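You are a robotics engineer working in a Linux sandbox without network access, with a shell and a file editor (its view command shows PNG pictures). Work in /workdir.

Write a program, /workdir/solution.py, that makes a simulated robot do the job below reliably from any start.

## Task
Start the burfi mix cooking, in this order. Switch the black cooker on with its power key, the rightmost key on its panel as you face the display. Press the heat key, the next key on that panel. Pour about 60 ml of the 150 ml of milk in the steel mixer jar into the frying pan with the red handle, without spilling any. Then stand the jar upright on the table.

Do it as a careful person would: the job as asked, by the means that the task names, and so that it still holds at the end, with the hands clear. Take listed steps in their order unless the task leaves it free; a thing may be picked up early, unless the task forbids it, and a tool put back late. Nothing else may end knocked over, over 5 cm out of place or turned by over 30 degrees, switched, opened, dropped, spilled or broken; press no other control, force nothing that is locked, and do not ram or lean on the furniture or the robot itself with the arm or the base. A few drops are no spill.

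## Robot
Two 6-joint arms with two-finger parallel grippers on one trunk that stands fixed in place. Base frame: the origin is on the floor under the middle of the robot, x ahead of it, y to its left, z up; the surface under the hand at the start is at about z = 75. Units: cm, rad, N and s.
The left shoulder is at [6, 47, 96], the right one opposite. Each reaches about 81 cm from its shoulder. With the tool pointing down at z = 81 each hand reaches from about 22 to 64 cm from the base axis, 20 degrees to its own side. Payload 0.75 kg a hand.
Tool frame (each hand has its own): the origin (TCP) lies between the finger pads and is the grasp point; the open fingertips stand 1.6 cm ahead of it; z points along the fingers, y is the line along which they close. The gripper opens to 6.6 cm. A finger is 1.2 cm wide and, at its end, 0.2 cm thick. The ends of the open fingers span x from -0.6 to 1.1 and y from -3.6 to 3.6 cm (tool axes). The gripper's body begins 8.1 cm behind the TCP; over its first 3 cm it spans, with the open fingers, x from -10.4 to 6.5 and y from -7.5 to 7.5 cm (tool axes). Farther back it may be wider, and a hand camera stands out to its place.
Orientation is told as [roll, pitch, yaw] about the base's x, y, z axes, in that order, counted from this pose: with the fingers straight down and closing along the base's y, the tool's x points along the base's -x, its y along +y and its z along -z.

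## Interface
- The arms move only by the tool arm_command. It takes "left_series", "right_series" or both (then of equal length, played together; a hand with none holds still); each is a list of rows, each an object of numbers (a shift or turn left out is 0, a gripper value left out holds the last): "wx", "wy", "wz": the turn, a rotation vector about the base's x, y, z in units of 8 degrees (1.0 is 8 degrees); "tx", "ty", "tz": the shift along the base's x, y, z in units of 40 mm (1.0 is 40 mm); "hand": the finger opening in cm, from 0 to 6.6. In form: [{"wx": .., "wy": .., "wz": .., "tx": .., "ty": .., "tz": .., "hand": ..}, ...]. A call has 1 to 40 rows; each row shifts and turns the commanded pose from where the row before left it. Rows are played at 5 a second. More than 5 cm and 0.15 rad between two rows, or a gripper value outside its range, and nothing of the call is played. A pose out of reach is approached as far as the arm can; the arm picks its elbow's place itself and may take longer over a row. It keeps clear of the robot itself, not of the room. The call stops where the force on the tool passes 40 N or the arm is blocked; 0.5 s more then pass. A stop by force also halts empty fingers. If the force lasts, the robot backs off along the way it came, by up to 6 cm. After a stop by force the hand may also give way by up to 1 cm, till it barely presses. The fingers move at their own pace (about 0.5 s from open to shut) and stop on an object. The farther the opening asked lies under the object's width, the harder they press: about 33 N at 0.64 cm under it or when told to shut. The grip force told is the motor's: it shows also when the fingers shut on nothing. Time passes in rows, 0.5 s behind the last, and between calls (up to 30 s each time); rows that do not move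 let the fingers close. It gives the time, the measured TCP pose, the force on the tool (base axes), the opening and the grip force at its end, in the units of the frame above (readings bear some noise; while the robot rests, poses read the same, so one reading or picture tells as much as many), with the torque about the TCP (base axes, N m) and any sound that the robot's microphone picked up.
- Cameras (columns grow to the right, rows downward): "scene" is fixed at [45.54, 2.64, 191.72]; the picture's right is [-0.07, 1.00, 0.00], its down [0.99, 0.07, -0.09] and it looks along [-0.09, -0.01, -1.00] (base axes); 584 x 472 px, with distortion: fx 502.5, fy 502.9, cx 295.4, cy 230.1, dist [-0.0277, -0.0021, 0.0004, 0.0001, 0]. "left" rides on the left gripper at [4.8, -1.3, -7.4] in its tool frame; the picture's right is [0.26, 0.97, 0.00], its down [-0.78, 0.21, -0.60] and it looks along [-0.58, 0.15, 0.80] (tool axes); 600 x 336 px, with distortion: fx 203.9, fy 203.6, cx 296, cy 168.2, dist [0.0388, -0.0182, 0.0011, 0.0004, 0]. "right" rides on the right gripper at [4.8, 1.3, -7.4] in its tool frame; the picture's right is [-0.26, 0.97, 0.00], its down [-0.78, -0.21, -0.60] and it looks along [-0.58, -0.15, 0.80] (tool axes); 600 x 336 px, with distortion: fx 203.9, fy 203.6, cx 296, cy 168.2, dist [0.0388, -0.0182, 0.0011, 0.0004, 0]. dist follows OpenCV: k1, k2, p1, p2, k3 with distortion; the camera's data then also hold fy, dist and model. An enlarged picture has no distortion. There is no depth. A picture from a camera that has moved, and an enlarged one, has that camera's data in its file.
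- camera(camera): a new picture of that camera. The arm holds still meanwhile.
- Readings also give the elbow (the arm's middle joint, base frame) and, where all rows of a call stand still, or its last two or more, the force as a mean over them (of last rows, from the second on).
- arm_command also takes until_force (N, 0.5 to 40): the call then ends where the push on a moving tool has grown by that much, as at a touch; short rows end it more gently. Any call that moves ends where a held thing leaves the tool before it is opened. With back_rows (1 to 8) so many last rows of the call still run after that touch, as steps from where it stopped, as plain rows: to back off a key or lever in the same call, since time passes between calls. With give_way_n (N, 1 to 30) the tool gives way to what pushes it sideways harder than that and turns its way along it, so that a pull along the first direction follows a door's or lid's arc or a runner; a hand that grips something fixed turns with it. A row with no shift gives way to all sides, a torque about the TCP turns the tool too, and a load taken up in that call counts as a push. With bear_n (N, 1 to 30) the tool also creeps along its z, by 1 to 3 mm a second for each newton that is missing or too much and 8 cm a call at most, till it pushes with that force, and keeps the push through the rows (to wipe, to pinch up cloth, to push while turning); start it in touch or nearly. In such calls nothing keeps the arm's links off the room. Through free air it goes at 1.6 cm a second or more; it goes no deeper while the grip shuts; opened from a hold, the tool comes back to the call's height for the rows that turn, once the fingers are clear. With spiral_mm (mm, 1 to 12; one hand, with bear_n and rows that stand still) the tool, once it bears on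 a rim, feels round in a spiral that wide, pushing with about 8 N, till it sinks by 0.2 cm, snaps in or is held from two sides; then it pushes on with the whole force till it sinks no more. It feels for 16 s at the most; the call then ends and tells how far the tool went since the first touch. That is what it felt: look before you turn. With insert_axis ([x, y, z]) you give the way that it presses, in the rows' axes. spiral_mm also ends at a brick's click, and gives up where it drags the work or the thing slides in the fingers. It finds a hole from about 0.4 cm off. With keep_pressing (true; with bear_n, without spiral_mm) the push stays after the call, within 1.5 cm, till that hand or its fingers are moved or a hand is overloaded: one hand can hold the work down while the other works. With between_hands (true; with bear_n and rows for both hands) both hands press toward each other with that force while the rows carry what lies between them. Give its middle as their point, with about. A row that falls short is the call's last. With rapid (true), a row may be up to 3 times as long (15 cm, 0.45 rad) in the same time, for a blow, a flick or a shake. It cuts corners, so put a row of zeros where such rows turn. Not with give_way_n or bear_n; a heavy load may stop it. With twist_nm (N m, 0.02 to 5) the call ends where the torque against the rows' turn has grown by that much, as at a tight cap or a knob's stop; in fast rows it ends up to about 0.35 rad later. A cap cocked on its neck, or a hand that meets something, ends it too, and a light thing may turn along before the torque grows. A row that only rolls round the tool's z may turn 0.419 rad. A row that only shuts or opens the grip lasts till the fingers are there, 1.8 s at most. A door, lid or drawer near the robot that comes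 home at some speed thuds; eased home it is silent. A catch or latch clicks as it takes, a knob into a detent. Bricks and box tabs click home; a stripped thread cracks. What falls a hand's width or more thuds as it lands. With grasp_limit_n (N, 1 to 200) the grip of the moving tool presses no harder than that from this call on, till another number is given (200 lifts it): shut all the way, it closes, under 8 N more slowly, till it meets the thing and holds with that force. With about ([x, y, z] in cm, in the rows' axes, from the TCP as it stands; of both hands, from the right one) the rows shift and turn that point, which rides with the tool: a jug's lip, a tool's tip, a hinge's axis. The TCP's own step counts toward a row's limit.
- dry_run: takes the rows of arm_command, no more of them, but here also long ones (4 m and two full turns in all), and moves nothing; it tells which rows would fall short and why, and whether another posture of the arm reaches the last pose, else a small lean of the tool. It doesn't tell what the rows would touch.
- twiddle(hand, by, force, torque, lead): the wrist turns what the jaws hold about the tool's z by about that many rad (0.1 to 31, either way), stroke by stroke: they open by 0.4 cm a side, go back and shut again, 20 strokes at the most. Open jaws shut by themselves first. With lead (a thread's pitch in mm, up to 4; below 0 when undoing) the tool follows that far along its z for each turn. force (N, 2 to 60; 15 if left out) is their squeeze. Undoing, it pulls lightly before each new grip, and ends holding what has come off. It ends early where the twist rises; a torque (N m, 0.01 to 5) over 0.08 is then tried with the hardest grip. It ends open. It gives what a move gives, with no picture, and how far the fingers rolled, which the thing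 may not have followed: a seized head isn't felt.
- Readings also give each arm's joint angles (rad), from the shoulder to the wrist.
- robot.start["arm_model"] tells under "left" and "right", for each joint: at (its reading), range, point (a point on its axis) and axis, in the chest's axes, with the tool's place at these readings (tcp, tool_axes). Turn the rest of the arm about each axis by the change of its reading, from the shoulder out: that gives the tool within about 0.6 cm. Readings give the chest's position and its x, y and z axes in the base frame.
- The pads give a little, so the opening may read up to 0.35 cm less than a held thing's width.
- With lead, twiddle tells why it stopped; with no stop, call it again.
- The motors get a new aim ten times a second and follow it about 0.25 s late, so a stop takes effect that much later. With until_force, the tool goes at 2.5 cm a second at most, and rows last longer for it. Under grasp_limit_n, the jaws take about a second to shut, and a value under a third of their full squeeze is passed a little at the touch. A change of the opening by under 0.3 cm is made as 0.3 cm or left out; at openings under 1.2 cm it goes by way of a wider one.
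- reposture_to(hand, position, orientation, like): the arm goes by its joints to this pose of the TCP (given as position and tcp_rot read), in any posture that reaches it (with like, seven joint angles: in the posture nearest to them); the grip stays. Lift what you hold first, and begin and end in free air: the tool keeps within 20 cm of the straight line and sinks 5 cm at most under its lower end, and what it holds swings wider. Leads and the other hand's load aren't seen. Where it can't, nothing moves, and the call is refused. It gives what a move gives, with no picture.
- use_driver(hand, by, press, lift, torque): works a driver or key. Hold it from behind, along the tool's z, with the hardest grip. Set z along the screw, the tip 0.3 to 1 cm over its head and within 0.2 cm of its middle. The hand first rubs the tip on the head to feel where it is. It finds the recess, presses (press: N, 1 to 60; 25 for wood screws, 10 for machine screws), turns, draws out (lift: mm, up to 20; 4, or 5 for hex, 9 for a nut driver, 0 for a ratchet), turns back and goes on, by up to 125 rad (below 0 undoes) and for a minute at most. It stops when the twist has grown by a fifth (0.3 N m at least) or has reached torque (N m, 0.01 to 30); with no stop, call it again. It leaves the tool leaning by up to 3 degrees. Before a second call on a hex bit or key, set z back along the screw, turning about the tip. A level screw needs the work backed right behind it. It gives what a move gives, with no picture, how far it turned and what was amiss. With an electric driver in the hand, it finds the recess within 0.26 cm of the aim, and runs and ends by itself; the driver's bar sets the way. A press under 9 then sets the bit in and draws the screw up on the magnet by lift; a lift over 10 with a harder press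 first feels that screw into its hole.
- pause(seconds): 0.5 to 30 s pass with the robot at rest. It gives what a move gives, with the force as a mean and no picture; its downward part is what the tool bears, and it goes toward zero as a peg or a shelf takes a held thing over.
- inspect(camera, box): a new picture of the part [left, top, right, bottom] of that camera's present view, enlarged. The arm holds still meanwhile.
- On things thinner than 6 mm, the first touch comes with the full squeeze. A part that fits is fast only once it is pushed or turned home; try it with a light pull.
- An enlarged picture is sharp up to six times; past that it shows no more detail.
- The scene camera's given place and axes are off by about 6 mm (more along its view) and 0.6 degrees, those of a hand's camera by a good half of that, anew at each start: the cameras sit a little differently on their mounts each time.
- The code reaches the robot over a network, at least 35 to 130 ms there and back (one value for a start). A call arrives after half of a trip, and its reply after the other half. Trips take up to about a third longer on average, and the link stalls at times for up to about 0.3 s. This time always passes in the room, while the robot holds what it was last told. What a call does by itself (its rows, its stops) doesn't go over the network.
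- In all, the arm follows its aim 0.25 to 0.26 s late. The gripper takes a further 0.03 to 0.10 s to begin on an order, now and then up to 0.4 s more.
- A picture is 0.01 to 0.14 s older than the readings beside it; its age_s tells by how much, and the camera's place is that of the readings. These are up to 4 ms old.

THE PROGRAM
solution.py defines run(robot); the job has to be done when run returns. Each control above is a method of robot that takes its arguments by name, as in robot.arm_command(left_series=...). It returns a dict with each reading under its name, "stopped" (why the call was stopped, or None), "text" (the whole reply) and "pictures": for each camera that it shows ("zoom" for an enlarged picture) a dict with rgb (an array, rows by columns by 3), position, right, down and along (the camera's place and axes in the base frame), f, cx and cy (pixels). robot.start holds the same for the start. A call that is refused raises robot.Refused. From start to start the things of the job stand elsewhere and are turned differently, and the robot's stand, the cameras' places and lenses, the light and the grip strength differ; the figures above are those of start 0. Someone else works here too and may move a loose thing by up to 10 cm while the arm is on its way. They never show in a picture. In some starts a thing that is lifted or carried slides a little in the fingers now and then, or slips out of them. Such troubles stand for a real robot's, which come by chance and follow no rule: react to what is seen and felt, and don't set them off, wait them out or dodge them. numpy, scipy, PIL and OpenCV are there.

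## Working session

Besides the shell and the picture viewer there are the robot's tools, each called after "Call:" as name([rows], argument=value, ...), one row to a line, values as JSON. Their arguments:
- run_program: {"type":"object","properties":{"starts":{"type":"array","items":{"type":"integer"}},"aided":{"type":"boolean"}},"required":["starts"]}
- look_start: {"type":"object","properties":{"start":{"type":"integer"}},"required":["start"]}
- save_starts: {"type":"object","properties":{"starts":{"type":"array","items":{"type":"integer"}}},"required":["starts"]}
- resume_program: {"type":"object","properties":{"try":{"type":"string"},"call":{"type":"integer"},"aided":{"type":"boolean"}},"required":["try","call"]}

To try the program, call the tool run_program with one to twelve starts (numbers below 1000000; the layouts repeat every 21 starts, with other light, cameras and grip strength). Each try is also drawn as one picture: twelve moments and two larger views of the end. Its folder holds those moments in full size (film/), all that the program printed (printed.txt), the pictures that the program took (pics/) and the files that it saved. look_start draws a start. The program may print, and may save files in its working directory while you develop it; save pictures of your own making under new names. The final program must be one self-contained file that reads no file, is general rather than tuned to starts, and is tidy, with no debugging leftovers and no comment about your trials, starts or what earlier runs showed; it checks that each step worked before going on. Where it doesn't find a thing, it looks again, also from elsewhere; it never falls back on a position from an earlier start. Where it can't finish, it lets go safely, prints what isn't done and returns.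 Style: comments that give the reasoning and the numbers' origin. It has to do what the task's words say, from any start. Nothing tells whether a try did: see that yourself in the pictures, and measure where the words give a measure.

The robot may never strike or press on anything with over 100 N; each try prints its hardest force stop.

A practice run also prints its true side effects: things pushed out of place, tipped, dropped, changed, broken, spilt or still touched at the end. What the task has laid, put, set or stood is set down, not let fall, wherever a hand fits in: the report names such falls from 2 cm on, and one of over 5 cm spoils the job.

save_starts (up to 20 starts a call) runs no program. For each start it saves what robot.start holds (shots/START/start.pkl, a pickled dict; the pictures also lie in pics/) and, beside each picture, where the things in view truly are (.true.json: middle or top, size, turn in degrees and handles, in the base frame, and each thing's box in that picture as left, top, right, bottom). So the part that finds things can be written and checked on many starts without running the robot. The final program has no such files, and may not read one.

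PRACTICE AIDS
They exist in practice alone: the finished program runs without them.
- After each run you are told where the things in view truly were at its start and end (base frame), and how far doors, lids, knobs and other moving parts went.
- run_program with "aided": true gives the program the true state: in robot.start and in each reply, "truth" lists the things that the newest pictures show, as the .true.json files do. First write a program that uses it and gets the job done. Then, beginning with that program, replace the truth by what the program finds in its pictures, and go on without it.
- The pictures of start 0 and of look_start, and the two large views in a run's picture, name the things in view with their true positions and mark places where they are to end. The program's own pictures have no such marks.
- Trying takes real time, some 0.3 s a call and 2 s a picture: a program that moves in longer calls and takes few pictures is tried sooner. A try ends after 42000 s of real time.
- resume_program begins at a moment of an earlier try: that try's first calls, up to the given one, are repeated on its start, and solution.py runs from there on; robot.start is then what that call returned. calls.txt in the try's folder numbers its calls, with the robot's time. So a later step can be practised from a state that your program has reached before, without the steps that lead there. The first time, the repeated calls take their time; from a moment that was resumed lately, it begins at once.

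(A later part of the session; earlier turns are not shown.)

```bash
cd /workdir/dev && cat mk.sh && wc -l p/*.py && cat p/a_head.py p/g_pour.py p/h_run.py
```

```text
#!/bin/sh
cd /workdir/dev; cat p/*.py "$@" > ../solution.py; python -m py_compile ../solution.py && echo built
   80 p/a_head.py
  147 p/b_pictures.py
  110 p/c_things.py
   67 p/d_jar.py
  118 p/e_arm.py
  128 p/f_keys.py
  215 p/g_pour.py
   58 p/h_run.py
  923 total
"""Switch the cooker on, press its heat key, pour 60 ml of milk into the pan, stand the jar up.

The right hand presses the keys with its shut fingertips. The left hand pinches the jar by its
wall, since the jar is wider than the gripper opens. The joints' readings are off by up to a
centimetre and some degrees, so the overhead camera only says roughly where things are: every
fine move is measured in the hand's own camera, and the milk is gauged there from its shoreline.

Units: cm, rad, N, ml. Lengths of things were measured in camera pictures.
"""
import cv2
import numpy as np
from scipy.spatial.transform import Rotation

UP = np.array([0.0, 0.0, 1.0])
TOOL_DOWN = np.diag([-1.0, 1.0, -1.0])      # the tool's axes at roll = pitch = yaw = 0
FINGERTIP = np.array([0.92, 0.0, 1.5])      # tool axes: the fingers' corner on the camera's side
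# Points on one finger (y from its inner face); it widens from the tip toward the gripper's body.
FINGER = np.array([FINGERTIP + corner for s in range(8) for corner in (
    (0.15 * s, 0, -s), (0.15 * s, 0.68 * s, -s), (-0.93 - 0.49 * s, 0.17 * s, -s), (-0.93 - 0.49 * s, 0.68 * s, -s))])
TABLE_Z = 75.0

# The cooker, in its own axes: x away from whoever faces the display, y to their left.
COOKER_HALF = np.array([18.8, 15.0])
GLASS_Z = TABLE_Z + 6.2
KEY_PAIR = np.array([-16.7, -11.35, 0.0])   # midway between the power key and the heat key
POWER, HEAT = -1.15, 1.15                   # their places along y from there
KEY_RING = 0.61                             # radius of the white ring printed on a key
DISPLAY = np.array([0.4, 11.35, 0.0])       # from KEY_PAIR

# The pan as it stands on the cooker.
PAN_R, PAN_Z = 12.75, GLASS_Z + 5.5         # rim
MIX_R, MIX_Z = 9.5, GLASS_Z + 1.5           # what lies in it
HANDLE_END, HANDLE_Z = 24.0, GLASS_Z + 8.3

# The jar. Its own axes start in the middle of its mouth, z up.
RIM_R, BEAD = 4.935, 0.115                  # the rolled rim: middle line and half thickness
JAR_H, FOOT_R = 10.1, 4.4
WALL_R, TAPER, DEPTH = 4.93, 0.103, 7.11    # the inside: radius at the mouth, loss per cm, depth

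POUR_ML = 60.0
ENOUGH = 8.0                                # a shortfall under this isn't worth a second pour
PARK_Z = TABLE_Z + 29


class Trouble(Exception):
    """A step can't be finished."""


class Slipped(Exception):
    """The jar has left the fingers."""


def turn(vector):
    return Rotation.from_rotvec(vector).as_matrix()


def turn_of(matrix):
    return Rotation.from_matrix(matrix).as_rotvec()


def length(vector):
    return np.linalg.norm(vector, axis=-1)


def unit(vector):
    return vector / length(vector)[..., None]


def level(angle):
    """The level unit vector(s) of that bearing."""
    return np.stack([np.cos(angle), np.sin(angle), np.zeros_like(angle)], -1)


def bearing(vector):
    return np.arctan2(vector[1], vector[0])


RING = level(np.linspace(0, 2 * np.pi, 160, endpoint=False))


# --------------------------------------------------------------------------------------- jar

# The jar's axes and mouth in the tool's, as it is taken. The pads lie flat on the wall, which
# flares by 5 degrees; 8 degrees of lean toward the camera bring the wrist nearer when pouring.
TAKEN_AXES = turn([np.radians(-5), 0, 0]) @ turn([0, np.radians(-8), 0]) @ TOOL_DOWN
PINCH = np.array([0.2, 0.0, -1.6])          # where the rim passes between the fingers
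TAKEN_MOUTH = PINCH - RIM_R * TAKEN_AXES[:, 1]
LIP = level(np.radians(-35))                # jar axes: the side that pours, opposite the camera
VANTAGE = np.array([-5.0, 0.0, 14.0])       # from the mouth: the camera sees it clear of the fingers

SHOULDER = np.array([6.0, 47.0, 96.0])
WRIST = np.array([0.0, 0.0, -20.0])         # tool axes
WRIST_REACH = 56.5                          # of 60.6; nearer full stretch the force reading runs wild
SAG = 3.7                                   # the most that the loaded arm stays below its command

CARRY_Z = HANDLE_Z + 1.5                    # least heights of the jar's lowest point
POUR_Z = MIX_Z + 4.0
CARRY_TILT = 0.15
GAUGE_TILT = np.radians(26)                 # the milk lies still and well below the lip
POUR_RATE = np.radians(8)                   # a second; a trickle would cling to the outside
HELD_BACK = 12.5                            # the milk stands 3 mm over the lip, on 42 square cm


class Jar:
    """The jar as one hand sees, takes, tips and sets it down."""

    def __init__(self, arm):
        self.arm = arm
        self.ml = 150.0                     # the task's figure until it is gauged
        self.stood = None                   # its mouth and axes on the table, base frame
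        self.taken = None                   # the tool's axes as it was taken; None unless held
        self.mouth = self.axes = None       # while it is held, in the tool's frame
        self.up = UP                        # true up, in the frame of the readings
        self.has_run = False                # whether it was tipped since it was last taken

    # Standing on the table.

    def locate(self):
        """Find the standing jar, first where it was last, and gauge its milk."""
        if self.stood:
            if self.inspect(self.stood[0]):
                return
            self.arm.park()
        for view in views_of_worktop(self.arm):
            for guess, score in find_jars(view, *WORKTOP):
                if score > 0.7 and length(guess[:2] - SHOULDER[:2]) < 55 and self.inspect(guess):
                    return
        raise Trouble("the jar wasn't found standing upright on the table")

    def inspect(self, guess):
        """Look at the spot from 20 cm, askew, and measure the jar if it is there or nearby."""
        arm = self.arm
        arm.move(guess + VANTAGE, TOOL_DOWN, 20, [6.6])
        candidates = find_jars(arm.look(), guess, 16)
        for mouth, _ in sorted(candidates, key=lambda c: 0.01 * length(c[0] - guess) - c[1]):
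            if length(mouth - guess) > 4:
                guess = mouth
                arm.move(guess + VANTAGE, TOOL_DOWN)
                mouth = find_jars(arm.look(), guess, 5)[0][0]
            if self.gauge(mouth):
                return True
        return False

    def gauge(self, mouth):
        """Measure the jar that stands about there, and its milk. False if there is none."""
        for seconds in (2, 2, 3, 0):
            view = self.arm.look(mouth + 7 * RING)
            mouth, axes, score = fit_rim(view, mouth, np.eye(3), 0.8, 0.05)
            if score < 1.0 or abs(mouth[2] - TABLE_Z - JAR_H) > 2.5:
                return False
            ml, _, score = fit_milk(view, mouth, axes, self.ml, axes[:, 2], 35, 0.01)
            if score > 1.45 or not seconds:
                break
            self.arm.wait(seconds)          # a sloshing shoreline is ragged, and reads low
        if score > 0.9:
            self.stood, self.ml = (mouth, axes), ml
        return score > 0.9

    def follow(self):
        """Measure the standing jar again from near by. False if it is no longer there."""
        view = self.arm.look(self.stood[0] + 6.5 * RING)
        mouth, axes, score = fit_rim(view, *self.stood, 0.6, 0.02)
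        there = score > 1.0 and length(mouth - self.stood[0]) < 3
        if there:
            self.stood = mouth, axes
        return there

    def take(self):
        """Pinch the wall and lift the jar. False, with the hand clear, if the pinch fails."""
        arm = self.arm
        self.has_run = False
        axes = self.stood[1] @ TAKEN_AXES.T
        arm.move(self.stood[0] - axes @ TAKEN_MOUTH + 5.5 * UP, axes, 10)
        for height in (1.0, 0.0):
            if not self.follow():
                break
            place, _ = arm.corrected(self.stood[0] - axes @ TAKEN_MOUTH + height * UP, axes)
            if not arm.play(arm.path(place, axes, 5)):
                break
        else:
            # Shut slowly: a knock on the wall sets the milk sloshing.
            arm.grip(*np.arange(6.0, 1.0, -0.35), 0, 0, 0, 0)
            if 0.1 < arm.read("width") < 1.0:
                place, self.taken = arm.pose()
                self.mouth, self.axes = (self.stood[0] - place) @ self.taken, self.taken.T @ self.stood[1]
                self.up = self.stood[1][:, 2]
                self.carry(arm.aim[0] + (CARRY_Z + SAG - TABLE_Z) * UP, arm.aim[1], 8)
                self.check_hold()
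                return True
        self.let_go()
        return False

    def let_go(self):
        arm = self.arm
        arm.grip(*np.linspace(max(1.2, arm.read("width")), 6.6, 7))
        self.taken = None
        arm.move(arm.aim[0] + 8 * UP, arm.aim[1], 8)

    # In the hand.

    def check_hold(self):
        """Measure how the jar sits in the fingers, for it may slide and turn about the pinch."""
        place, axes = self.arm.pose()
        if self.arm.read("width") < 0.1:
            raise Slipped
        mouth, frame = place + axes @ self.mouth, axes @ self.axes
        view = self.arm.look(mouth + 5.2 * RING @ frame.T)
        fits = [fit_rim(view, mouth, frame, doubt, lean, hinge=place + axes @ PINCH)
                for doubt, lean in ((0.2, 0.03), (0.5, 0.1))]
        mouth, frame, _ = max(fits, key=lambda fit: fit[2])
        self.mouth, self.axes = (mouth - place) @ axes, axes.T @ frame
        return view, mouth, frame

    def find_up(self):
        """Take the level from the milk's surface, once it lies still: the readings are degrees off."""
        for _ in range(3):
            self.arm.wait(2)
            _, self.up, score = fit_milk(*self.check_hold(), self.ml, self.up, 1, 0.06)
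            if score > 1.2:
                return

    def tilt(self):
        return float(np.arccos(self.up @ self.arm.pose()[1] @ self.axes[:, 2]))

    def tipped(self, pan, tilt, height):
        """The command that tips the jar over the pan, with its lowest point at height or above.

        The wrist lies beyond the mouth, so the mouth points to the shoulder's side to leave it
        in reach: 58 degrees off the straight line, which keeps the last joint off its limit.
        The foot stays 7 cm behind the pan's middle: the stream falls in the middle, and what
        runs down the outside drips within the pan too.
        """
        way = bearing(SHOULDER - pan) - np.radians(58)
        frame = turn(np.cross(UP, self.up)) @ turn(way * UP) @ turn([0, tilt, 0]) @ turn(-bearing(LIP) * UP)
        axes = frame @ self.axes.T
        # The standing jar showed the readings' error in height; the pan is half as far out again.
        height += SAG + 1.5 * (self.stood[0][2] - JAR_H - TABLE_Z)
        foot = np.r_[pan[:2], height] - 7.0 * level(way)
        place = foot - frame @ (FOOT_R * LIP - JAR_H * UP) - axes @ self.mouth
        out = place + axes @ WRIST - SHOULDER
        beyond = length(out[:2]) - np.sqrt(WRIST_REACH ** 2 - out[2] ** 2)
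        return place - max(beyond, 0) * level(bearing(out)), axes

    def carry(self, place, axes, speed=10):
        self.arm.move(place, axes, speed, pivot=self.mouth - JAR_H / 2 * self.axes[:, 2])

    def pour(self, pan, ml):
        """Tip the jar to where it holds that much less, let it run, and right it again."""
        arm = self.arm
        for tilt, height in ((CARRY_TILT, CARRY_Z), (GAUGE_TILT, POUR_Z + 2)):
            # Someone may have moved the pan; with the arm over it, it doesn't always show.
            seen = find_pan(overhead(arm.robot))
            if seen and 1.5 < length(seen[0] - pan) < 15:
                pan = seen[0]
                self.carry(*self.tipped(pan, CARRY_TILT, CARRY_Z))
            self.carry(*self.tipped(pan, tilt, height), 9)
        self.find_up()
        self.carry(*self.tipped(pan, GAUGE_TILT, POUR_Z + 2))
        peak = tilt_holding(self.ml - ml - HELD_BACK)
        self.ml, self.has_run = self.ml - ml, True
        aim, height = GAUGE_TILT, POUR_Z + 2
        # The joints' lag changes on the way, so it is read once more just short of the peak.
        for goal, rest in ((peak - np.radians(5), 0), (peak, 10)):
            more = goal - self.tilt()
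            rows = [self.tipped(pan, aim + f * more, height + f * (POUR_Z - height))
                    for f in ease(max(2, round(5 * more / POUR_RATE)))]
            aim, height = aim + more, POUR_Z
            if not arm.play(rows + rows[-1:] * rest):
                break
        else:
            # Back slowly, since speed adds to the friction that the force stop goes by.
            arm.play([self.tipped(pan, aim + f * (CARRY_TILT - aim), POUR_Z + min(1, 4 * f) * (CARRY_Z - POUR_Z))
                      for f in ease(22)])
        self.carry(*self.tipped(pan, CARRY_TILT, CARRY_Z), 6)

    def above_spot(self, height):
        """The tool's pose with the jar upright, that high over where it stood."""
        axes = turn(np.cross(self.taken @ self.axes[:, 2], self.stood[1][:, 2])) @ self.taken
        return self.stood[0] - axes @ self.mouth + height * UP, axes

    def stand(self):
        """Set the jar down where it stood and open the fingers once the table bears it."""
        arm = self.arm
        self.carry(*self.above_spot(CARRY_Z + SAG - TABLE_Z), 14)
        self.check_hold()
        self.carry(*self.above_spot(4), 12)
        self.carry(*arm.corrected(*self.above_spot(1.5)), 5)
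        free_lag, free_force = arm.pose()[0][2] - arm.aim[0][2], arm.read("force")[2]
        for _ in range(10):
            arm.play([(arm.aim[0] - 0.5 * UP, arm.aim[1])])
            if arm.pose()[0][2] - arm.aim[0][2] - free_lag > 0.75 or arm.read("force")[2] - free_force > 8:
                break
        self.let_go()


# --------------------------------------------------------------------------------------- job

def add_milk(jar, pan):
    """Pour, stand the jar and gauge it on the table; again while too little has run out."""
    poured = extra = 0.0
    jar.locate()
    for _ in range(6):
        before = jar.ml
        if before < POUR_ML - poured + 10:
            raise Trouble(f"only {before:.0f} ml are left in the jar")
        try:
            if jar.take():
                jar.pour(pan, POUR_ML - poured + extra)
                jar.stand()
        except Slipped:
            print("The jar slipped out of the fingers; milk may have been spilled.")
            jar.taken = None
            jar.arm.park()
        jar.locate()
        if jar.has_run:
            poured += before - jar.ml
            if poured > POUR_ML - ENOUGH:
                return poured
            # The readings' share in a shortfall will recur, a slide in the fingers won't.
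            extra += min((POUR_ML - poured) / 2, 4)
    raise Trouble(f"only {poured:.0f} ml have been poured")


def withdraw(jar, arms):
    """Stand the jar if it is still held, and take the hands out of the way."""
    for arm in arms:
        try:
            if arm is jar.arm and jar.taken is not None:
                jar.stand()
            arm.park()
        except (Trouble, Slipped, arm.robot.Refused) as trouble:
            print(f"The {arm.side} hand couldn't withdraw: {trouble!r}.")


def run(robot):
    left, right = Arm(robot, "left"), Arm(robot, "right")
    jar = Jar(left)
    to_do = ["switching the cooker on", "pressing the heat key", "pouring the milk and standing the jar"]
    try:
        for arm in (left, right):
            arm.park()
            arm.find_fingers()
        pan, keys, yaw = survey(right)
        panel = Panel(right, pan, keys, yaw)
        for key in (POWER, HEAT):
            panel.press(key)
            to_do.pop(0)
        panel.leave()
        poured = add_milk(jar, pan[0])
        print(f"The cooker is on and heating, {poured:.0f} ml were poured, and the jar stands upright.")
    except (Trouble, robot.Refused) as trouble:
        withdraw(jar, (left, right))
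        print(f"Stopped, because {trouble}. Not done: {', '.join(to_do)}.")
```

```bash
cd /workdir/dev && cat p/e_arm.py p/f_keys.py hook2.py
```

```text
# -------------------------------------------------------------------------------------- arms

def ease(count):
    """Fractions of a move, one to a row, that start and end softly."""
    return 0.5 - 0.5 * np.cos(np.pi * np.arange(1, count + 1) / count)


def zoom(robot, camera, whole, points):
    """An enlarged picture of the part of the camera's whole view that shows these points."""
    pixels = np.clip(whole.pixel(points), 0, whole.size)
    low, high = pixels.min(0), pixels.max(0)
    half = whole.size / 2 * max(((high - low) / whole.size).max(), 1 / 6)
    middle = np.clip((low + high) / 2, half, whole.size - half)
    box = [int(edge) for edge in np.r_[middle - half, middle + half]]
    return robot.inspect(camera=camera, box=box)["pictures"]["zoom"]


def overhead(robot, points=None):
    """The overhead camera's whole view, or an enlarged one of these points."""
    whole = View(robot.camera(camera="scene")["pictures"]["scene"])
    return whole if points is None else View(zoom(robot, "scene", whole, points))


class Arm:
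    """One arm with its camera. A pose is the TCP's place and the tool's axes as columns."""

    def __init__(self, robot, side):
        self.robot, self.side = robot, side
        self.reply = robot.start
        self.aim = self.pose()              # rows count from the commanded pose, so keep it
        self.mount = np.zeros(3)            # the error in the camera's given place, tool axes
        self.lens = View(robot.camera(camera=side)["pictures"][side])
        self.lens_pose = self.pose()

    def read(self, name):
        return np.array(self.reply[f"{self.side}_{name}"], float)

    def pose(self):
        return self.read("position"), Rotation.from_euler("xyz", self.read("tcp_rot")).as_matrix() @ TOOL_DOWN

    def play(self, poses, widths=(), **options):
        """Go through the poses, a row each. False if the arm was stopped or fell short."""
        rows = []
        for place, axes in poses:
            step = np.r_[(place - self.aim[0]) / 4, turn_of(axes @ self.aim[1].T) / np.radians(8)]
            rows.append(dict(zip(("tx", "ty", "tz", "wx", "wy", "wz"), map(float, step))))
            self.aim = place, axes
        for row, width in zip(rows, widths):
            row["hand"] = float(width)
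        for first in range(0, len(rows), 40):
            self.reply = self.robot.arm_command(**{self.side + "_series": rows[first:first + 40]}, **options)
            if self.reply["stopped"] or "out of reach" in self.reply["text"]:
                self.aim = self.pose()
                if "left the tool" in str(self.reply["stopped"]):
                    raise Slipped
                return False
        return True

    def path(self, place, axes, speed, pivot=np.zeros(3)):
        """Poses from the aim to the given one; the tool's point pivot goes straight, at speed cm/s."""
        start, end = self.aim[0] + self.aim[1] @ pivot, place + axes @ pivot
        swing = turn_of(axes @ self.aim[1].T)
        # An eased move peaks at 1.57 times its mean rate; a radian is given the time of 20 cm.
        seconds = 1.57 * max(length(end - start), 20 * length(swing)) / speed
        frames = [(f, turn(f * swing) @ self.aim[1]) for f in ease(max(2, int(np.ceil(5 * seconds))))]
        return [(start + f * (end - start) - frame @ pivot, frame) for f, frame in frames]

    def move(self, place, axes, speed=14, widths=(), pivot=np.zeros(3)):
        """Move through free air. Friction alone can trip the force stop, so one stop is forgiven."""
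        for _ in range(2):
            if self.play(self.path(place, axes, speed, pivot), widths):
                return
        raise Trouble(f"the {self.side} arm can't go on: {self.reply['stopped'] or 'out of reach'}")

    def corrected(self, place, axes):
        """The command that would bring the soft joints to this pose, by what they lag now."""
        now_place, now_axes = self.pose()
        return place + self.aim[0] - now_place, axes @ now_axes.T @ self.aim[1]

    def grip(self, *widths):
        return self.play([self.aim] * len(widths), widths)

    def wait(self, seconds):
        self.reply = self.robot.pause(seconds=seconds)

    def look(self, points=None):
        """The camera's whole view, or an enlarged one of these points, less the fingers."""
        place, axes = self.pose()
        if points is None:
            picture = self.robot.camera(camera=self.side)["pictures"][self.side]
        else:
            as_then = self.lens_pose[0] + ((points - place) @ axes - self.mount) @ self.lens_pose[1].T
            picture = zoom(self.robot, self.side, self.lens, as_then)
        view = View(picture, axes @ self.mount)
        for side in (-1, 1):
            finger = (FINGER[FINGER[:, 2] > -5] + [0.1, self.read("width") / 2, 0]) * [1, side, 1]
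            view.cover(place + finger @ axes.T)
        return view

    def park(self):
        """Stand high and to the side, out of the overhead camera's way, with the fingers open."""
        place, axes = self.aim
        self.move(np.r_[place[:2], max(place[2], PARK_Z - 6)], axes)
        self.move(np.array([24, 58 if self.side == "left" else -42, PARK_Z]), TOOL_DOWN, 20, [6.6])

    def find_fingers(self):
        """The camera sits up to 9 mm off its given place; the open fingers show by how much."""
        for _ in range(3):
            place, axes = self.pose()
            view = View(self.robot.camera(camera=self.side)["pictures"][self.side])
            offset, score = fit_fingers(view, place, axes, self.read("width"))
            if score > 1.25:                # true fits give 1.35 and more
                self.mount = -offset
                return
            self.move(self.aim[0] + [4, 0, 0], self.aim[1])     # for another background
        print(f"The {self.side} fingers don't show clearly; its camera's place is taken as given.")


# -------------------------------------------------------------------------------------- keys

KEY_LEAN = np.radians(20)   # leaned so, the fingers' corner that the camera sees is the lowest


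def survey(arm):
    """The pan's middle and handle, the key pair and the cooker's yaw, from above or from a hand."""
    for view in views_of_worktop(arm):
        pan = find_pan(view)
        cooker = pan and find_cooker(view, pan[0])
        if cooker:
            middle, yaw = cooker
            # Either end could be the panel: the key rings tell.
            for way in (yaw, yaw + np.pi):
                guess = middle + turn(way * UP) @ KEY_PAIR
                keys = find_keys(overhead(arm.robot, guess + 7 * RING), guess, way, 3)
                if keys:                    # the range is poor from up there: back onto the glass
                    ray = keys[0] - view.place
                    return pan, view.place + ray * (GLASS_Z - view.place[2]) / ray[2], keys[1]
            return pan, middle + turn(yaw * UP) @ KEY_PAIR, yaw
    raise Trouble("the cooker with the red-handled pan wasn't found")


def views_of_worktop(arm):
    """The overhead view, and after it the hand's views from a few places on its side."""
    yield overhead(arm.robot)
    for y in (22, 2, 40):
        arm.move(np.array([28, y if arm.side == "left" else -y, 112]), turn([0, 0.35, 0]) @ TOOL_DOWN)
        yield arm.look()
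    arm.park()


def key_postures(pan, key):
    """Tool axes for pressing, with the most room from the pan and its handle first."""
    middle, handle = pan
    body = [(x, y, -8.1) for x in np.linspace(-10.4, 6.5, 6) for y in np.linspace(-7.5, 7.5, 6)]
    hand = np.r_[body, FINGER, FINGER * [1, -1, 1]] - FINGERTIP
    bar = middle + np.linspace(PAN_R * level(handle), HANDLE_END * level(handle) + 2 * UP, 12)

    def posture(yaw):
        return turn(yaw * UP) @ turn([0, -KEY_LEAN, 0]) @ TOOL_DOWN

    def merit(yaw):
        points = (key + hand @ posture(yaw).T)[:, None]
        room = min(length(points - middle - PAN_R * RING).min(), length(points - bar).min() - 1.6)
        return min(room, 3.0) - 0.3 * abs(yaw - 0.5)    # the wrist is at ease near 0.5 rad

    yaws = sorted(np.arange(-0.7, 1.8, 0.1), key=merit, reverse=True)
    chosen = []
    for yaw in yaws:                        # far enough apart to get out of a lamp's glare
        if merit(yaw) > min(1.0, merit(yaws[0]) - 0.1) and all(abs(yaw - y) > 0.35 for y in chosen):
            chosen.append(yaw)
    return [posture(yaw) for yaw in chosen]


class Panel:
    """The cooker's keys as one hand sees and presses them."""

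    def __init__(self, arm, pan, middle, yaw):
        self.arm, self.middle, self.yaw = arm, middle, yaw
        self.window = middle + turn(yaw * UP) @ DISPLAY     # as the overhead camera has it
        postures = key_postures(pan, self.key(HEAT))
        for self.axes in postures + postures[:1]:
            arm.move(self.above(0, 14), self.axes, 20, [0])
            arm.move(self.above(0, 6), self.axes)
            if self.sight(4.5):
                return
            arm.move(self.above(0, 14), self.axes)
        raise Trouble("the keys weren't found")

    def key(self, which):
        return self.middle + which * level(self.yaw + np.pi / 2)

    def above(self, which, height):
        return self.key(which) + height * UP - self.axes @ FINGERTIP

    def sight(self, doubt):
        found = find_keys(self.arm.look(self.middle + (doubt + 2.5) * RING), self.middle, self.yaw, doubt)
        if found:
            self.middle, self.yaw = found
        return bool(found)

    def push(self, which, force):
        """Bring the fingertip down on a key and off it again. True if the key clicked.

        The readings' errors hardly change over the last centimetres, so a low look that the
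        fingers or a glare spoil can be done without.
        """
        arm = self.arm
        for height in (2.0, 1.0):
            self.sight(1.0)
            arm.move(arm.corrected(self.above(which, height), self.axes)[0], arm.aim[1], 4)
        place, axes = arm.aim
        # The arm yields about a centimetre to 12 N, so the rows may go that far below the key.
        down = [(place - depth * UP, axes) for depth in np.arange(0.25, 1.6 + force / 12, 0.25)]
        back = [(down[-1][0] + rise * UP, axes) for rise in (1.0, 2.0, 3.0)]
        arm.play(down + back, until_force=force, back_rows=len(back))
        arm.aim = arm.pose()
        return "click" in arm.reply["text"]

    def display(self, which):
        """With the hand over a key: where the display's window is lit, and where it shows dark."""
        self.arm.move(*self.arm.corrected(self.above(which, 3.5), self.axes), 8)
        view = overhead(self.arm.robot, self.window + 4 * RING)
        r, g, _ = np.moveaxis(view.colours(grid(self.window, 0.8, 15)), -1, 0)
        return r > 170, (r < 110) & (r > 1.5 * g)

    def press(self, which):
        """Press a key until it has worked, and no oftener: the power key also switches off.

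        It has worked when the display changes. Where the pan or the arm hides the display, the
        key's click has to do.
        """
        lit_before, dark = self.display(which)
        in_view = (lit_before | dark).mean() > 0.8 and dark.mean() > 0.3
        for force in (10, 16, 24):
            clicked = self.push(which, force)
            lit, dark = self.display(which)
            changed = (lit != lit_before).mean() > 0.1
            if in_view and changed or clicked and not (which == POWER and dark.mean() > 0.95):
                return
        raise Trouble("a key doesn't answer")

    def leave(self):
        self.arm.move(self.above(0, 14), self.axes)
        self.arm.park()




# ---- dev hook
import pickle,sys
np.set_printoptions(precision=2, suppress=True, linewidth=200)
LOG=[]
def where():
    f=sys._getframe(2); o=[]
    while f:
        n=f.f_code.co_name
        if n in('survey','press','locate','gauge','follow','take','check_hold','find_up','pour','stand','withdraw','find_fingers'): o.append(n)
        f=f.f_back
    return '.'.join(o[::-1])
class Spy:
    def __init__(s,r): s.r=r; s.start=r.start; s.Refused=r.Refused; s.last=r.start; s.truth={t['name']:t for t in r.start.get('truth',[])}; s.n=0
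    def __getattr__(s,name):
        def call(**kw):
            r=getattr(s.r,name)(**kw); s.n+=1; tag=where()
            for t in r.get('truth',[]): s.truth[t['name']]=t
            if 'left_position' in r: s.last=r
            for c,p in r.get('pictures',{}).items():
                LOG.append(dict(tag=tag,n=s.n,cam=kw.get('camera'),pic=p,read={k:v for k,v in s.last.items() if k not in('pictures','text','truth','arm_model')},truth=r.get('truth'),fits=[]))
            if r.get('stopped') and 'until_force' not in kw or 'out of reach' in r.get('text',''): print('!!',s.n,tag,r['stopped'] or 'reach')
            if tag=='pour' and name=='arm_command' and len(kw['left_series'])>10 and not any(kw['left_series'][-1].values()) or tag=='pour' and name=='arm_command' and max(map(abs,kw['left_series'][-1].values()))<1e-6 and len(kw['left_series'])>10:
                s.camera(camera='left'); LOG[-1]['tag']='peak'; LOG[-1]['tilt']=np.degrees(JAR[0].tilt()); print('peak',round(LOG[-1]['tilt'],1),'T',s.truth.get('mixer jar',{}).get('tilt'))
            return r
        return call
def logged(f):
    def g(*a,**k):
        o=f(*a,**k); LOG[-1]['fits'].append((f.__name__,o)); return o
    return g
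fit_rim,fit_milk,find_pan=map(logged,(fit_rim,fit_milk,find_pan))
JAR=[]; _init=Jar.__init__
def _i(s,a): JAR.append(s); _init(s,a)
Jar.__init__=_i
_run=run
def run(robot):
    spy=Spy(robot)
    try: _run(spy); overhead(spy,[l['fits'][0][1][0] for l in LOG if l['tag']=='survey' and l['fits']][0]+22*RING)
    finally: pickle.dump(LOG,open('log.pkl','wb'))
```

```bash
cd /workdir/dev && cat p/b_pictures.py p/c_things.py p/d_jar.py; cat tp.py t21.py; ls /workdir /workdir/* | head -120
```

```text
# ---------------------------------------------------------------------------------- pictures

class View:
    """A picture with its camera. shift corrects the camera's given place."""

    def __init__(self, picture, shift=0.0):
        self.rgb = picture["rgb"].astype(np.float32)
        self.size = np.array(self.rgb.shape[1::-1])
        self.place = np.array(picture["position"], float) + shift
        self.axes = np.array([picture["right"], picture["down"], picture["along"]], float)
        self.f = np.array([picture["f"], picture.get("fy", picture["f"])])
        self.middle = np.array([picture["cx"], picture["cy"]])
        self.dist = picture.get("dist", [0.0] * 5)
        self.clear = np.pad(np.ones(self.size[::-1] - 4, np.float32), 2)

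    def pixel(self, points):
        c = (np.asarray(points, float) - self.place) @ self.axes.T
        z = np.maximum(c[..., 2], 1e-3)
        x, y = np.clip(c[..., 0] / z, -2, 2), np.clip(c[..., 1] / z, -2, 2)
        k1, k2, p1, p2, k3 = self.dist
        r = x * x + y * y
        q = np.minimum(r, 3)                # the lens polynomial only holds within the picture
        g = 1 + k1 * q + k2 * q ** 2 + k3 * q ** 3
        return self.middle + self.f * np.stack([x * g + 2 * p1 * x * y + p2 * (r + 2 * x * x),
                                                y * g + p1 * (r + 2 * y * y) + 2 * p2 * x * y], -1)

    def cover(self, points):
        """Leave out what lies behind the hull of these points."""
        cv2.fillConvexPoly(self.clear, cv2.convexHull(self.pixel(points).astype(np.int32)), 0)

    def holds(self, pixels):
        return sample(self.clear, pixels) > 0.99

    def colours(self, points):
        return sample(self.rgb, self.pixel(points))


def sample(image, pixels):
    pixels = pixels.astype(np.float32)
    return cv2.remap(image, pixels[..., 0], pixels[..., 1], cv2.INTER_LINEAR,
                     borderMode=cv2.BORDER_REPLICATE)


def grid(middle, half, scale):
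    """The points of a level square around middle, scale to the cm: rows along y, columns along x."""
    steps = np.arange(-round(half * scale), round(half * scale) + 1) / scale
    x, y = np.meshgrid(steps, steps)
    return middle + np.dstack([x, y, np.zeros_like(x)])


def tones(rgb):
    """Brightness and two colour differences. The root makes the grain alike in light and dark."""
    r, g, b = np.moveaxis(np.sqrt(rgb + 10), -1, 0)
    return np.dstack([(r + g + b) / 3, 2.1 * (r - g), 1.25 * (r + g - 2 * b)])


def disc_mean(image, inner, outer):
    """The mean over the ring between two radii (pixels) around each pixel."""
    r = length(grid(np.zeros(3), outer, 1))
    kernel = ((r >= inner) & (r <= outer)).astype(np.float32)
    return cv2.filter2D(image.astype(np.float32), -1, kernel / kernel.sum())


def roundness(rgb, radius, width):
    """For each pixel, how far the edges at that radius run around it: 1 for a whole circle."""
    image = cv2.GaussianBlur(tones(rgb), (0, 0), 0.8)
    gy, gx = np.gradient(image, axis=(0, 1))
    strength = (gx * gx + gy * gy).sum(-1) + 0.02       # the floor keeps grain from counting
    x, y, _ = np.moveaxis(grid(np.zeros(3), radius + 2 * width, 1), -1, 0)
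    weight = np.exp(-0.5 * ((np.hypot(x, y) - radius) / width) ** 2)
    twice = 2 * np.arctan2(y, x)
    return sum(cv2.filter2D(edge.sum(-1) / strength, -1, weight * wave / weight.sum())
               for edge, wave in ((gx * gx - gy * gy, np.cos(twice)), (2 * gx * gy, np.sin(twice))))


def peaks(score, count):
    """Indices of the highest local maxima, best first."""
    score = score.astype(np.float32)
    rows, cols = np.nonzero(score == cv2.dilate(score, np.ones((9, 9))))
    return [(rows[i], cols[i]) for i in np.argsort(-score[rows, cols])[:count]]


def fit_outline(view, outline, guess, spread, blurs):
    """The parameters that lay a model's outline on the picture's edges, and how well it lies.

    outline(x) gives pixels (curve, point, 2) and which of them can be seen; spread is the doubt
    in guess. Steel mirrors false edges, so several candidates are followed from coarse to fine.
    The score is the edge strength under the outline over that beside it.
    """
    rng = np.random.default_rng(0)
    guess, spread = np.array(guess, float), np.array(spread, float)
    dims = len(guess)

    def improve(x, image, blur, wide):
        pixels, seen = outline(x)
        seen = seen & view.holds(pixels)
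        if seen.sum() < 20:
            return [(0.0, x)]
        across = unit(np.gradient(pixels, axis=-2) + 1e-9)[..., ::-1] * [1, -1]
        # How far each parameter moves each point across the outline.
        slopes = np.stack([((outline(x + d)[0] - pixels) * across).sum(-1) / d.sum()
                           for d in np.diag(spread / 100)], -1)
        slopes = slopes[seen]
        firmness = slopes.T @ slopes / len(slopes) + np.diag((blur / spread) ** 2)
        one_pixel = np.linalg.cholesky(np.linalg.inv(firmness) / dims).T
        # The edge strength is tabled once across every point; candidates then only look it up.
        step = blur / 2
        reach = 9 * blur + wide * 2.5 * np.percentile(length(slopes * spread), 90)
        offsets = np.arange(-int(reach / step), int(reach / step) + 1) * step
        table = []
        for curve, normal in zip(pixels, across):
            at = curve[:, None] + normal[:, None] * offsets[:, None]
            edge = 2 * np.gradient(sample(image, at), axis=1)
            edge = length(cv2.GaussianBlur(edge, (1, 7), 0, sigmaY=1.2))
            edge /= cv2.GaussianBlur(edge, (25, 1), 5) + 0.06
            table.append(np.where(view.holds(at), edge, 0.6))
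        table, slopes = np.array(table, np.float32)[seen], slopes / step
        rows = np.arange(len(slopes), dtype=np.float32)

        def score(changes):
            cols = (changes @ slopes.T + len(offsets) // 2).astype(np.float32)
            edge = cv2.remap(table, cols, np.broadcast_to(rows, cols.shape), cv2.INTER_LINEAR)
            return edge.mean(1) - 0.004 * (((x + changes - guess) / spread) ** 2).sum(1)

        best = (rng.normal(size=(3000, dims)) * spread if wide
                else rng.normal(size=(500, dims)) @ one_pixel * 2.5 * blur)
        best[0] = 0
        best = best[np.argsort(-score(best))[:40 if wide else 8]]
        for size in blur * np.geomspace(1.5, 0.12, 10):
            tries = best[:, None] + size * rng.normal(size=(len(best), 16, dims)) @ one_pixel
            tries[:, 0] = best
            scores = score(tries.reshape(-1, dims)).reshape(len(best), -1)
            best = tries[np.arange(len(best)), scores.argmax(1)]
        distinct = []
        for i in np.argsort(-scores.max(1)):
            if all(np.mean((slopes @ (x + best[i] - y)) ** 2) > 4 for _, y in distinct):
                distinct.append((scores[i].max(), x + best[i]))
        return distinct[:5 if wide else 1]

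    found = [(0.0, guess)]
    for stage, blur in enumerate(blurs):
        image = cv2.GaussianBlur(tones(view.rgb), (0, 0), 0.7 * blur)
        found = [f for _, x in found for f in improve(x, image, blur, stage == 0)]
        found = sorted(found, key=lambda f: -f[0])[:max(1, 2 * (len(blurs) - stage) - 3)]
    return found[0][1], float(found[0][0])


# ------------------------------------------------------------------------------------ things

WORKTOP = np.array([45.0, 0.0, 0.0]), 62.0      # middle and half side of what the arms reach


def find_pan(view):
    """The middle of the pan's rim and the bearing of its handle, or None.

    It is the large circle with a yellow mix in it and a red bar standing off it.
    """
    points = grid(WORKTOP[0] + PAN_Z * UP, WORKTOP[1], 3)
    rgb = view.colours(points)
    yellow = (rgb[..., 1] - rgb[..., 2]) / (rgb[..., 1] + 20)
    score = roundness(rgb, 3 * PAN_R, 1.2) + disc_mean(yellow, 0, 3 * (MIX_R - 2))
    for index in peaks(score, 3):
        middle = points[index]
        rays = RING[:, None] * np.linspace(PAN_R + 2, HANDLE_END - 3, 12)[:, None]
        r, g, b = np.moveaxis(view.colours(middle + (HANDLE_Z - 1 - PAN_Z) * UP + rays), -1, 0)
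        # The handle's image in the glass is red too, but dark.
        red = (np.maximum(r - 1.7 * np.maximum(g, b), 0) / np.median(rgb[..., 0])).mean(1)
        if score[index] > 0.6 and red.max() > 0.1:
            return middle, bearing(np.maximum(red - red.max() / 2, 0) @ RING)
    return None


def find_cooker(view, pan):
    """The middle of the cooker's glass and its yaw, or None: the dark oblong under the pan.

    The yaw is that of the end nearer to the robot, where a cooker has its panel.
    """
    points = grid(np.r_[pan[:2], GLASS_Z], 48, 2)
    red = cv2.GaussianBlur(np.log(view.colours(points)[..., 0] + 10), (0, 0), 0.7)
    rise = np.dstack(np.gradient(red)[::-1])
    rise /= length(rise)[..., None] + 0.05
    rise[length(points - pan) < PAN_R + 3.5] = 0
    best = 0.25, None                       # a quarter of the outline at least must show
    for yaw in np.radians(np.arange(-90, 90, 2)):
        beyond = (abs(grid(np.zeros(3), 26, 2) @ turn(yaw * UP))[..., :2] - COOKER_HALF).max(-1)
        outward = np.dstack(np.gradient(np.tanh(beyond / 0.4))[::-1])
        score = sum(cv2.filter2D(rise[..., i], -1, outward[..., i]) for i in (0, 1))
        score = np.where(length(points - pan) < 24, score / length(outward).sum(), 0)
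        if score.max() > best[0]:
            best = score.max(), (points[peaks(score, 1)[0]], yaw)
    return best[1]


def find_keys(view, guess, yaw, doubt):
    """The point midway between the power and heat keys and the cooker's yaw, or None.

    The two white rings are sought on the glass within doubt of guess. Their spacing gives the
    range, which the readings get wrong by a centimetre.
    """
    scale = 24
    points = grid(guess, doubt + 2.5, scale)
    rings = roundness(view.colours(points), scale * KEY_RING, 2.5)
    rings = cv2.dilate(rings, np.ones((5, 5)))          # leeway for the range and the yaw
    side = np.round(level(yaw + np.pi / 2)[[1, 0]] * HEAT * scale).astype(int)
    pair = np.minimum(np.roll(rings, side, (0, 1)), np.roll(rings, -side, (0, 1)))
    pair = np.where(length(points - guess) < doubt, cv2.GaussianBlur(pair, (0, 0), 2), 0)
    if pair.max() < 0.5:                    # keys give 0.75 and more, lettering 0.25
        return None
    middle = points[peaks(pair, 1)[0]]
    for _ in range(3):
        keys = []
        for key in (POWER, HEAT):
            points = grid(middle + key * level(yaw + np.pi / 2), 1.3, 50)
            light = tones(view.colours(points))[..., 0]
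            inner, outer = 50 * KEY_RING - 3.5, 50 * KEY_RING + 3.5
            ridge = disc_mean(light, inner, outer) - disc_mean(light, outer, outer + 6) / 2 \
                - disc_mean(light, inner - 6, inner) / 2
            weight = np.maximum(ridge - 0.8 * ridge[45:-45, 45:-45].max(), 0)[45:-45, 45:-45]
            keys.append(np.tensordot(weight, points[45:-45, 45:-45], 2) / weight.sum())
        span = keys[1] - keys[0]
        middle = view.place + (np.mean(keys, 0) - view.place) * (HEAT - POWER) / length(span)
        yaw = bearing(span) - np.pi / 2
    return middle, yaw


def find_jars(view, middle, half):
    """Where the jar's mouth may be, likeliest first: circles of its size with white in them."""
    points = grid(np.r_[middle[:2], TABLE_Z + JAR_H], half + RIM_R, 4)
    rgb = view.colours(points)
    darkest = cv2.GaussianBlur(rgb.min(-1), (0, 0), 1) + 10
    # Milk is an even light patch, 3 cm wide at least, somewhere in the circle; a glass lid isn't.
    milk = cv2.dilate(cv2.erode(darkest, np.ones((11, 11))), np.ones((13, 13)))
    # It is lighter than the table around and than the steel wall; a white plate is light all over.
    around = disc_mean(darkest, 4 * (RIM_R + 1), 4 * (RIM_R + 2.5))
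    wall = cv2.erode(darkest, cv2.getStructuringElement(cv2.MORPH_ELLIPSE, (35, 35)))
    contrast = np.minimum(milk / np.maximum(around, wall), 2)
    score = roundness(rgb, 4 * RIM_R, 1.0) + 0.5 * np.log(contrast)
    return [(points[index], score[index]) for index in peaks(score, 3)]


def fit_fingers(view, place, axes, width):
    """How far the open fingers are seen from where the readings put them, in tool axes."""
    edges = []
    for side in (-1, 1):
        # A finger's end and the two edges that run back from it, as they stand against the table.
        near = FINGERTIP + [0, side * width / 2, 0]
        far = near - [0.93, 0, 0]
        edges += [np.linspace(near, far, 16), np.linspace(far, far + [-1.0, side * 0.34, -2], 16),
                  np.linspace(near, near + [0.3, side * 1.36, -2], 16)]

    def outline(x):
        pixels = view.pixel(place + (np.array(edges) + x) @ axes.T)
        return pixels, np.ones(pixels.shape[:2], bool)

    return fit_outline(view, outline, np.zeros(3), [0.25] * 3, (4, 2.5, 1.5, 1))


def fit_rim(view, mouth, axes, doubt, lean, hinge=None):
    """The jar's mouth and axes, refined from its rolled rim, and the fit's score.

    It may be off by doubt (cm) and lean (rad), the latter about hinge.
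    """
    hinge = mouth if hinge is None else hinge

    def pose(x):
        swing = turn(axes[:, :2] @ x[3:])
        return hinge + x[:3] + swing @ (mouth - hinge), swing @ axes

    def outline(x):
        middle, frame = pose(x)
        spokes = RING @ frame.T
        rim = middle + RIM_R * spokes
        aside = BEAD * unit(np.cross(np.cross(frame[:, 2], spokes), rim - view.place))
        return view.pixel([rim + aside, rim - aside]), np.ones((2, len(rim)), bool)

    blurs = (10, 5, 2.5, 1.4, 1) if doubt > 0.5 else (6, 3, 1.6, 1)
    x, score = fit_outline(view, outline, np.zeros(5), [doubt] * 3 + [lean] * 2, blurs)
    return (*pose(x), score)


def volume(height, slope):
    """The milk under the plane z = height + slope . (x, y), in the jar's axes."""
    z = (np.arange(100) + 0.5) * -DEPTH / 100
    r = WALL_R + TAPER * z
    chord = np.clip((z - height) / (r * (length(slope) + 1e-3)), -1, 1)
    return float((r * r * (np.arccos(chord) - chord * np.sqrt(1 - chord ** 2))).mean() * DEPTH)


def height_of(ml, slope):
    heights = np.linspace(-14, 0, 141)
    return float(np.interp(ml, [volume(h, slope) for h in heights], heights))


def tilt_holding(ml):
    """The tilt at which the jar is brim full with that much."""
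    slopes = np.linspace(4, 0.5, 141)
    return float(np.arctan(np.interp(ml, [volume(-WALL_R * s, np.array([s, 0])) for s in slopes], slopes)))


def shoreline(ml, slope):
    """Where that much milk meets the jar's wall and floor."""
    height = height_of(ml, slope)
    rise = RING[:, :2] @ slope
    z = np.maximum((height + WALL_R * rise) / (1 - TAPER * rise), -DEPTH)
    xy = RING[:, :2] * (WALL_R + TAPER * z)[:, None]
    dry = z - height - xy @ slope
    return np.c_[xy + np.outer(dry, slope / (slope @ slope + 1e-6)), z]


def fit_milk(view, mouth, axes, ml, up, doubt_ml, doubt_slope):
    """How much milk the jar holds, which way is up by its surface, and the fit's score."""
    eye = (view.place - mouth) @ axes
    up = up @ axes

    def outline(x):
        shore = shoreline(x[0], x[1:])
        through_mouth = shore - (eye - shore) * shore[:, 2:] / (eye[2] - shore[:, 2:])
        return view.pixel(mouth + shore @ axes.T)[None], length(through_mouth)[None] < WALL_R - 0.35

    x, score = fit_outline(view, outline, np.r_[ml, -up[:2] / up[2]],
                           [doubt_ml, doubt_slope, doubt_slope], (4, 2, 1.2, 1))
    return x[0], axes @ unit(np.r_[-x[1:], 1]), score


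import glob,types,pickle,sys,time,os
import numpy as np,cv2
from kin import truth,start,bowl,rpy,ik,fk
from mont import mont
np.set_printoptions(precision=2, suppress=True, linewidth=170)
src=''.join(open(f).read() for f in sorted(glob.glob('/workdir/dev/p/*.py')))
S=types.ModuleType('S'); exec(compile(src,'sol','exec'),S.__dict__); open('/tmp/sol','w').write(src)
def logs(run): return pickle.load(open(glob.glob(f'/workdir/runs/{run}*/log.pkl')[0],'rb'))
def draw(pic,tag,curves=(),g=.7,k=1):
    im=(255*(pic['rgb'][:,:,::-1]/255.)**g).astype(np.uint8).copy()
    if k!=1: im=cv2.resize(im,None,fx=k,fy=k,interpolation=cv2.INTER_CUBIC if k>1 else cv2.INTER_AREA)
    for px,col in curves:
        for p in ((px.reshape(-1,2)+.5)*k-.5):
            if np.all(abs(p)<2000): cv2.circle(im,(int(p[0]*16),int(p[1]*16)),8,col,-1,cv2.LINE_AA,4)
    cv2.putText(im,tag,(3,14),0,.5,(0,255,255),1); return im
def thing(l,n): return [t for t in l['truth'] if t['name']==n][0]
def load(run,k): return pickle.load(open(f'/workdir/runs/{run}_start{k}/log.pkl','rb'))
def lpose(l):
    r=l['read']; return np.array(r['left_position']),S.Rotation.from_euler('xyz',r['left_tcp_rot']).as_matrix()@S.TOOL_DOWN
def mount_of(L):
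    l=[l for l in L if l['cam']=='left' and 'dist' in l['pic']][1]; p,R=lpose(l)
    return -S.fit_fingers(S.View(l['pic']),p,R,l['read']['left_width'])[0]
def lview(l,mount):
    p,R=lpose(l); v=S.View(l['pic'],R@mount)
    for side in(-1,1): v.cover(p+((S.FINGER[S.FINGER[:,2]>-5]+[.1,l['read']['left_width']/2,0])*[1,side,1])@R.T)
    return v
def truepan(k):
    T=truth(k); T=list(T.values()) if isinstance(T,dict) else T
    t=[x for x in T if x['name']=='frying pan'][0]
    return np.r_[t['centre'][:2],S.PAN_Z]+S.turn([0,0,np.radians(t['yaw'])])@[-5.75,-1.05,0]
from tp import *
run=sys.argv[1]; ims=[]
for k in map(int,sys.argv[2:]):
    L=load(run,k); pan=truepan(k%21)*[1,1,0]; o=[]; done=set()
    for l in L:
        if l['tag'] in('26','39','peak','after') and l['tag'] not in done:
            done.add(l['tag']); j=thing(l,'mixer jar'); p,R=lpose(l)
            a=R@S.TAKEN_AXES[:,2]; way=S.bearing(a); F=S.turn(way*S.UP)@S.turn([0,np.radians(j['tilt']),0]); c=np.array(j['centre'])
            lip=c+F@[5,0,5.1]-pan; foot=c+F@[4.4,0,-5.1]-pan
            o.append(f"{l['tag']}: "+(f"lip {lip.round(1)} " if l['tag']=='peak' else '')+f"foot r{np.hypot(*foot[:2]):.1f} z{foot[2]:.1f}")
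    print(k,*o); ims.append(draw(L[-1]['pic'],str(k),g=.8,k=.85))
mont('/workdir/view/a.png',3,ims)
/workdir/solution.py

/workdir:
__pycache__
dev
pics
runs
shots
solution.py
start0
view

/workdir/__pycache__:
solution.cpython-313.pyc

/workdir/dev:
a_.py
b.sh
base.py
e1.py
e2.py
e3.py
e4.py
e5.py
e6.py
e7.py
hook.py
hook2.py
kin.py
lay.py
mk.sh
mont.py
p
p_old
pangeo.py
plan6.py
showlog.py
summ.py
t1.py
t10.py
t11.py
t2.py
t20.py
t21.py
t22.py
t3.py
t4.py
t5.py
t6.py
t7.py
t8.py
t9.py
tp.py
tv.py
u1.py
u2.py
u3.py
u4.py
u5.py
u6.py
u7.py
u8.py
u9.py
v1.py
vis.py
x1.py
x2.py
x3.py
x4.py

/workdir/pics:

/workdir/runs:
003_start0
004_start0
005_start0
006_start1
007_start1
008_start1
009_start0
009_start10
009_start13
009_start14
009_start17
009_start19
009_start2
009_start9
010_start0
010_start9
011_start0
011_start1
011_start2
011_start3
011_start5
011_start9
012_start0
012_start10
013_start0
013_start17
013_start19
013_start3
013_start8
013_start9
014_start0
014_start1
014_start10
014_start11
014_start13
014_start2
014_start4
014_start5
014_start6
014_start7
014_start8
014_start9
015_start0
015_start10
015_start13
015_start17
```

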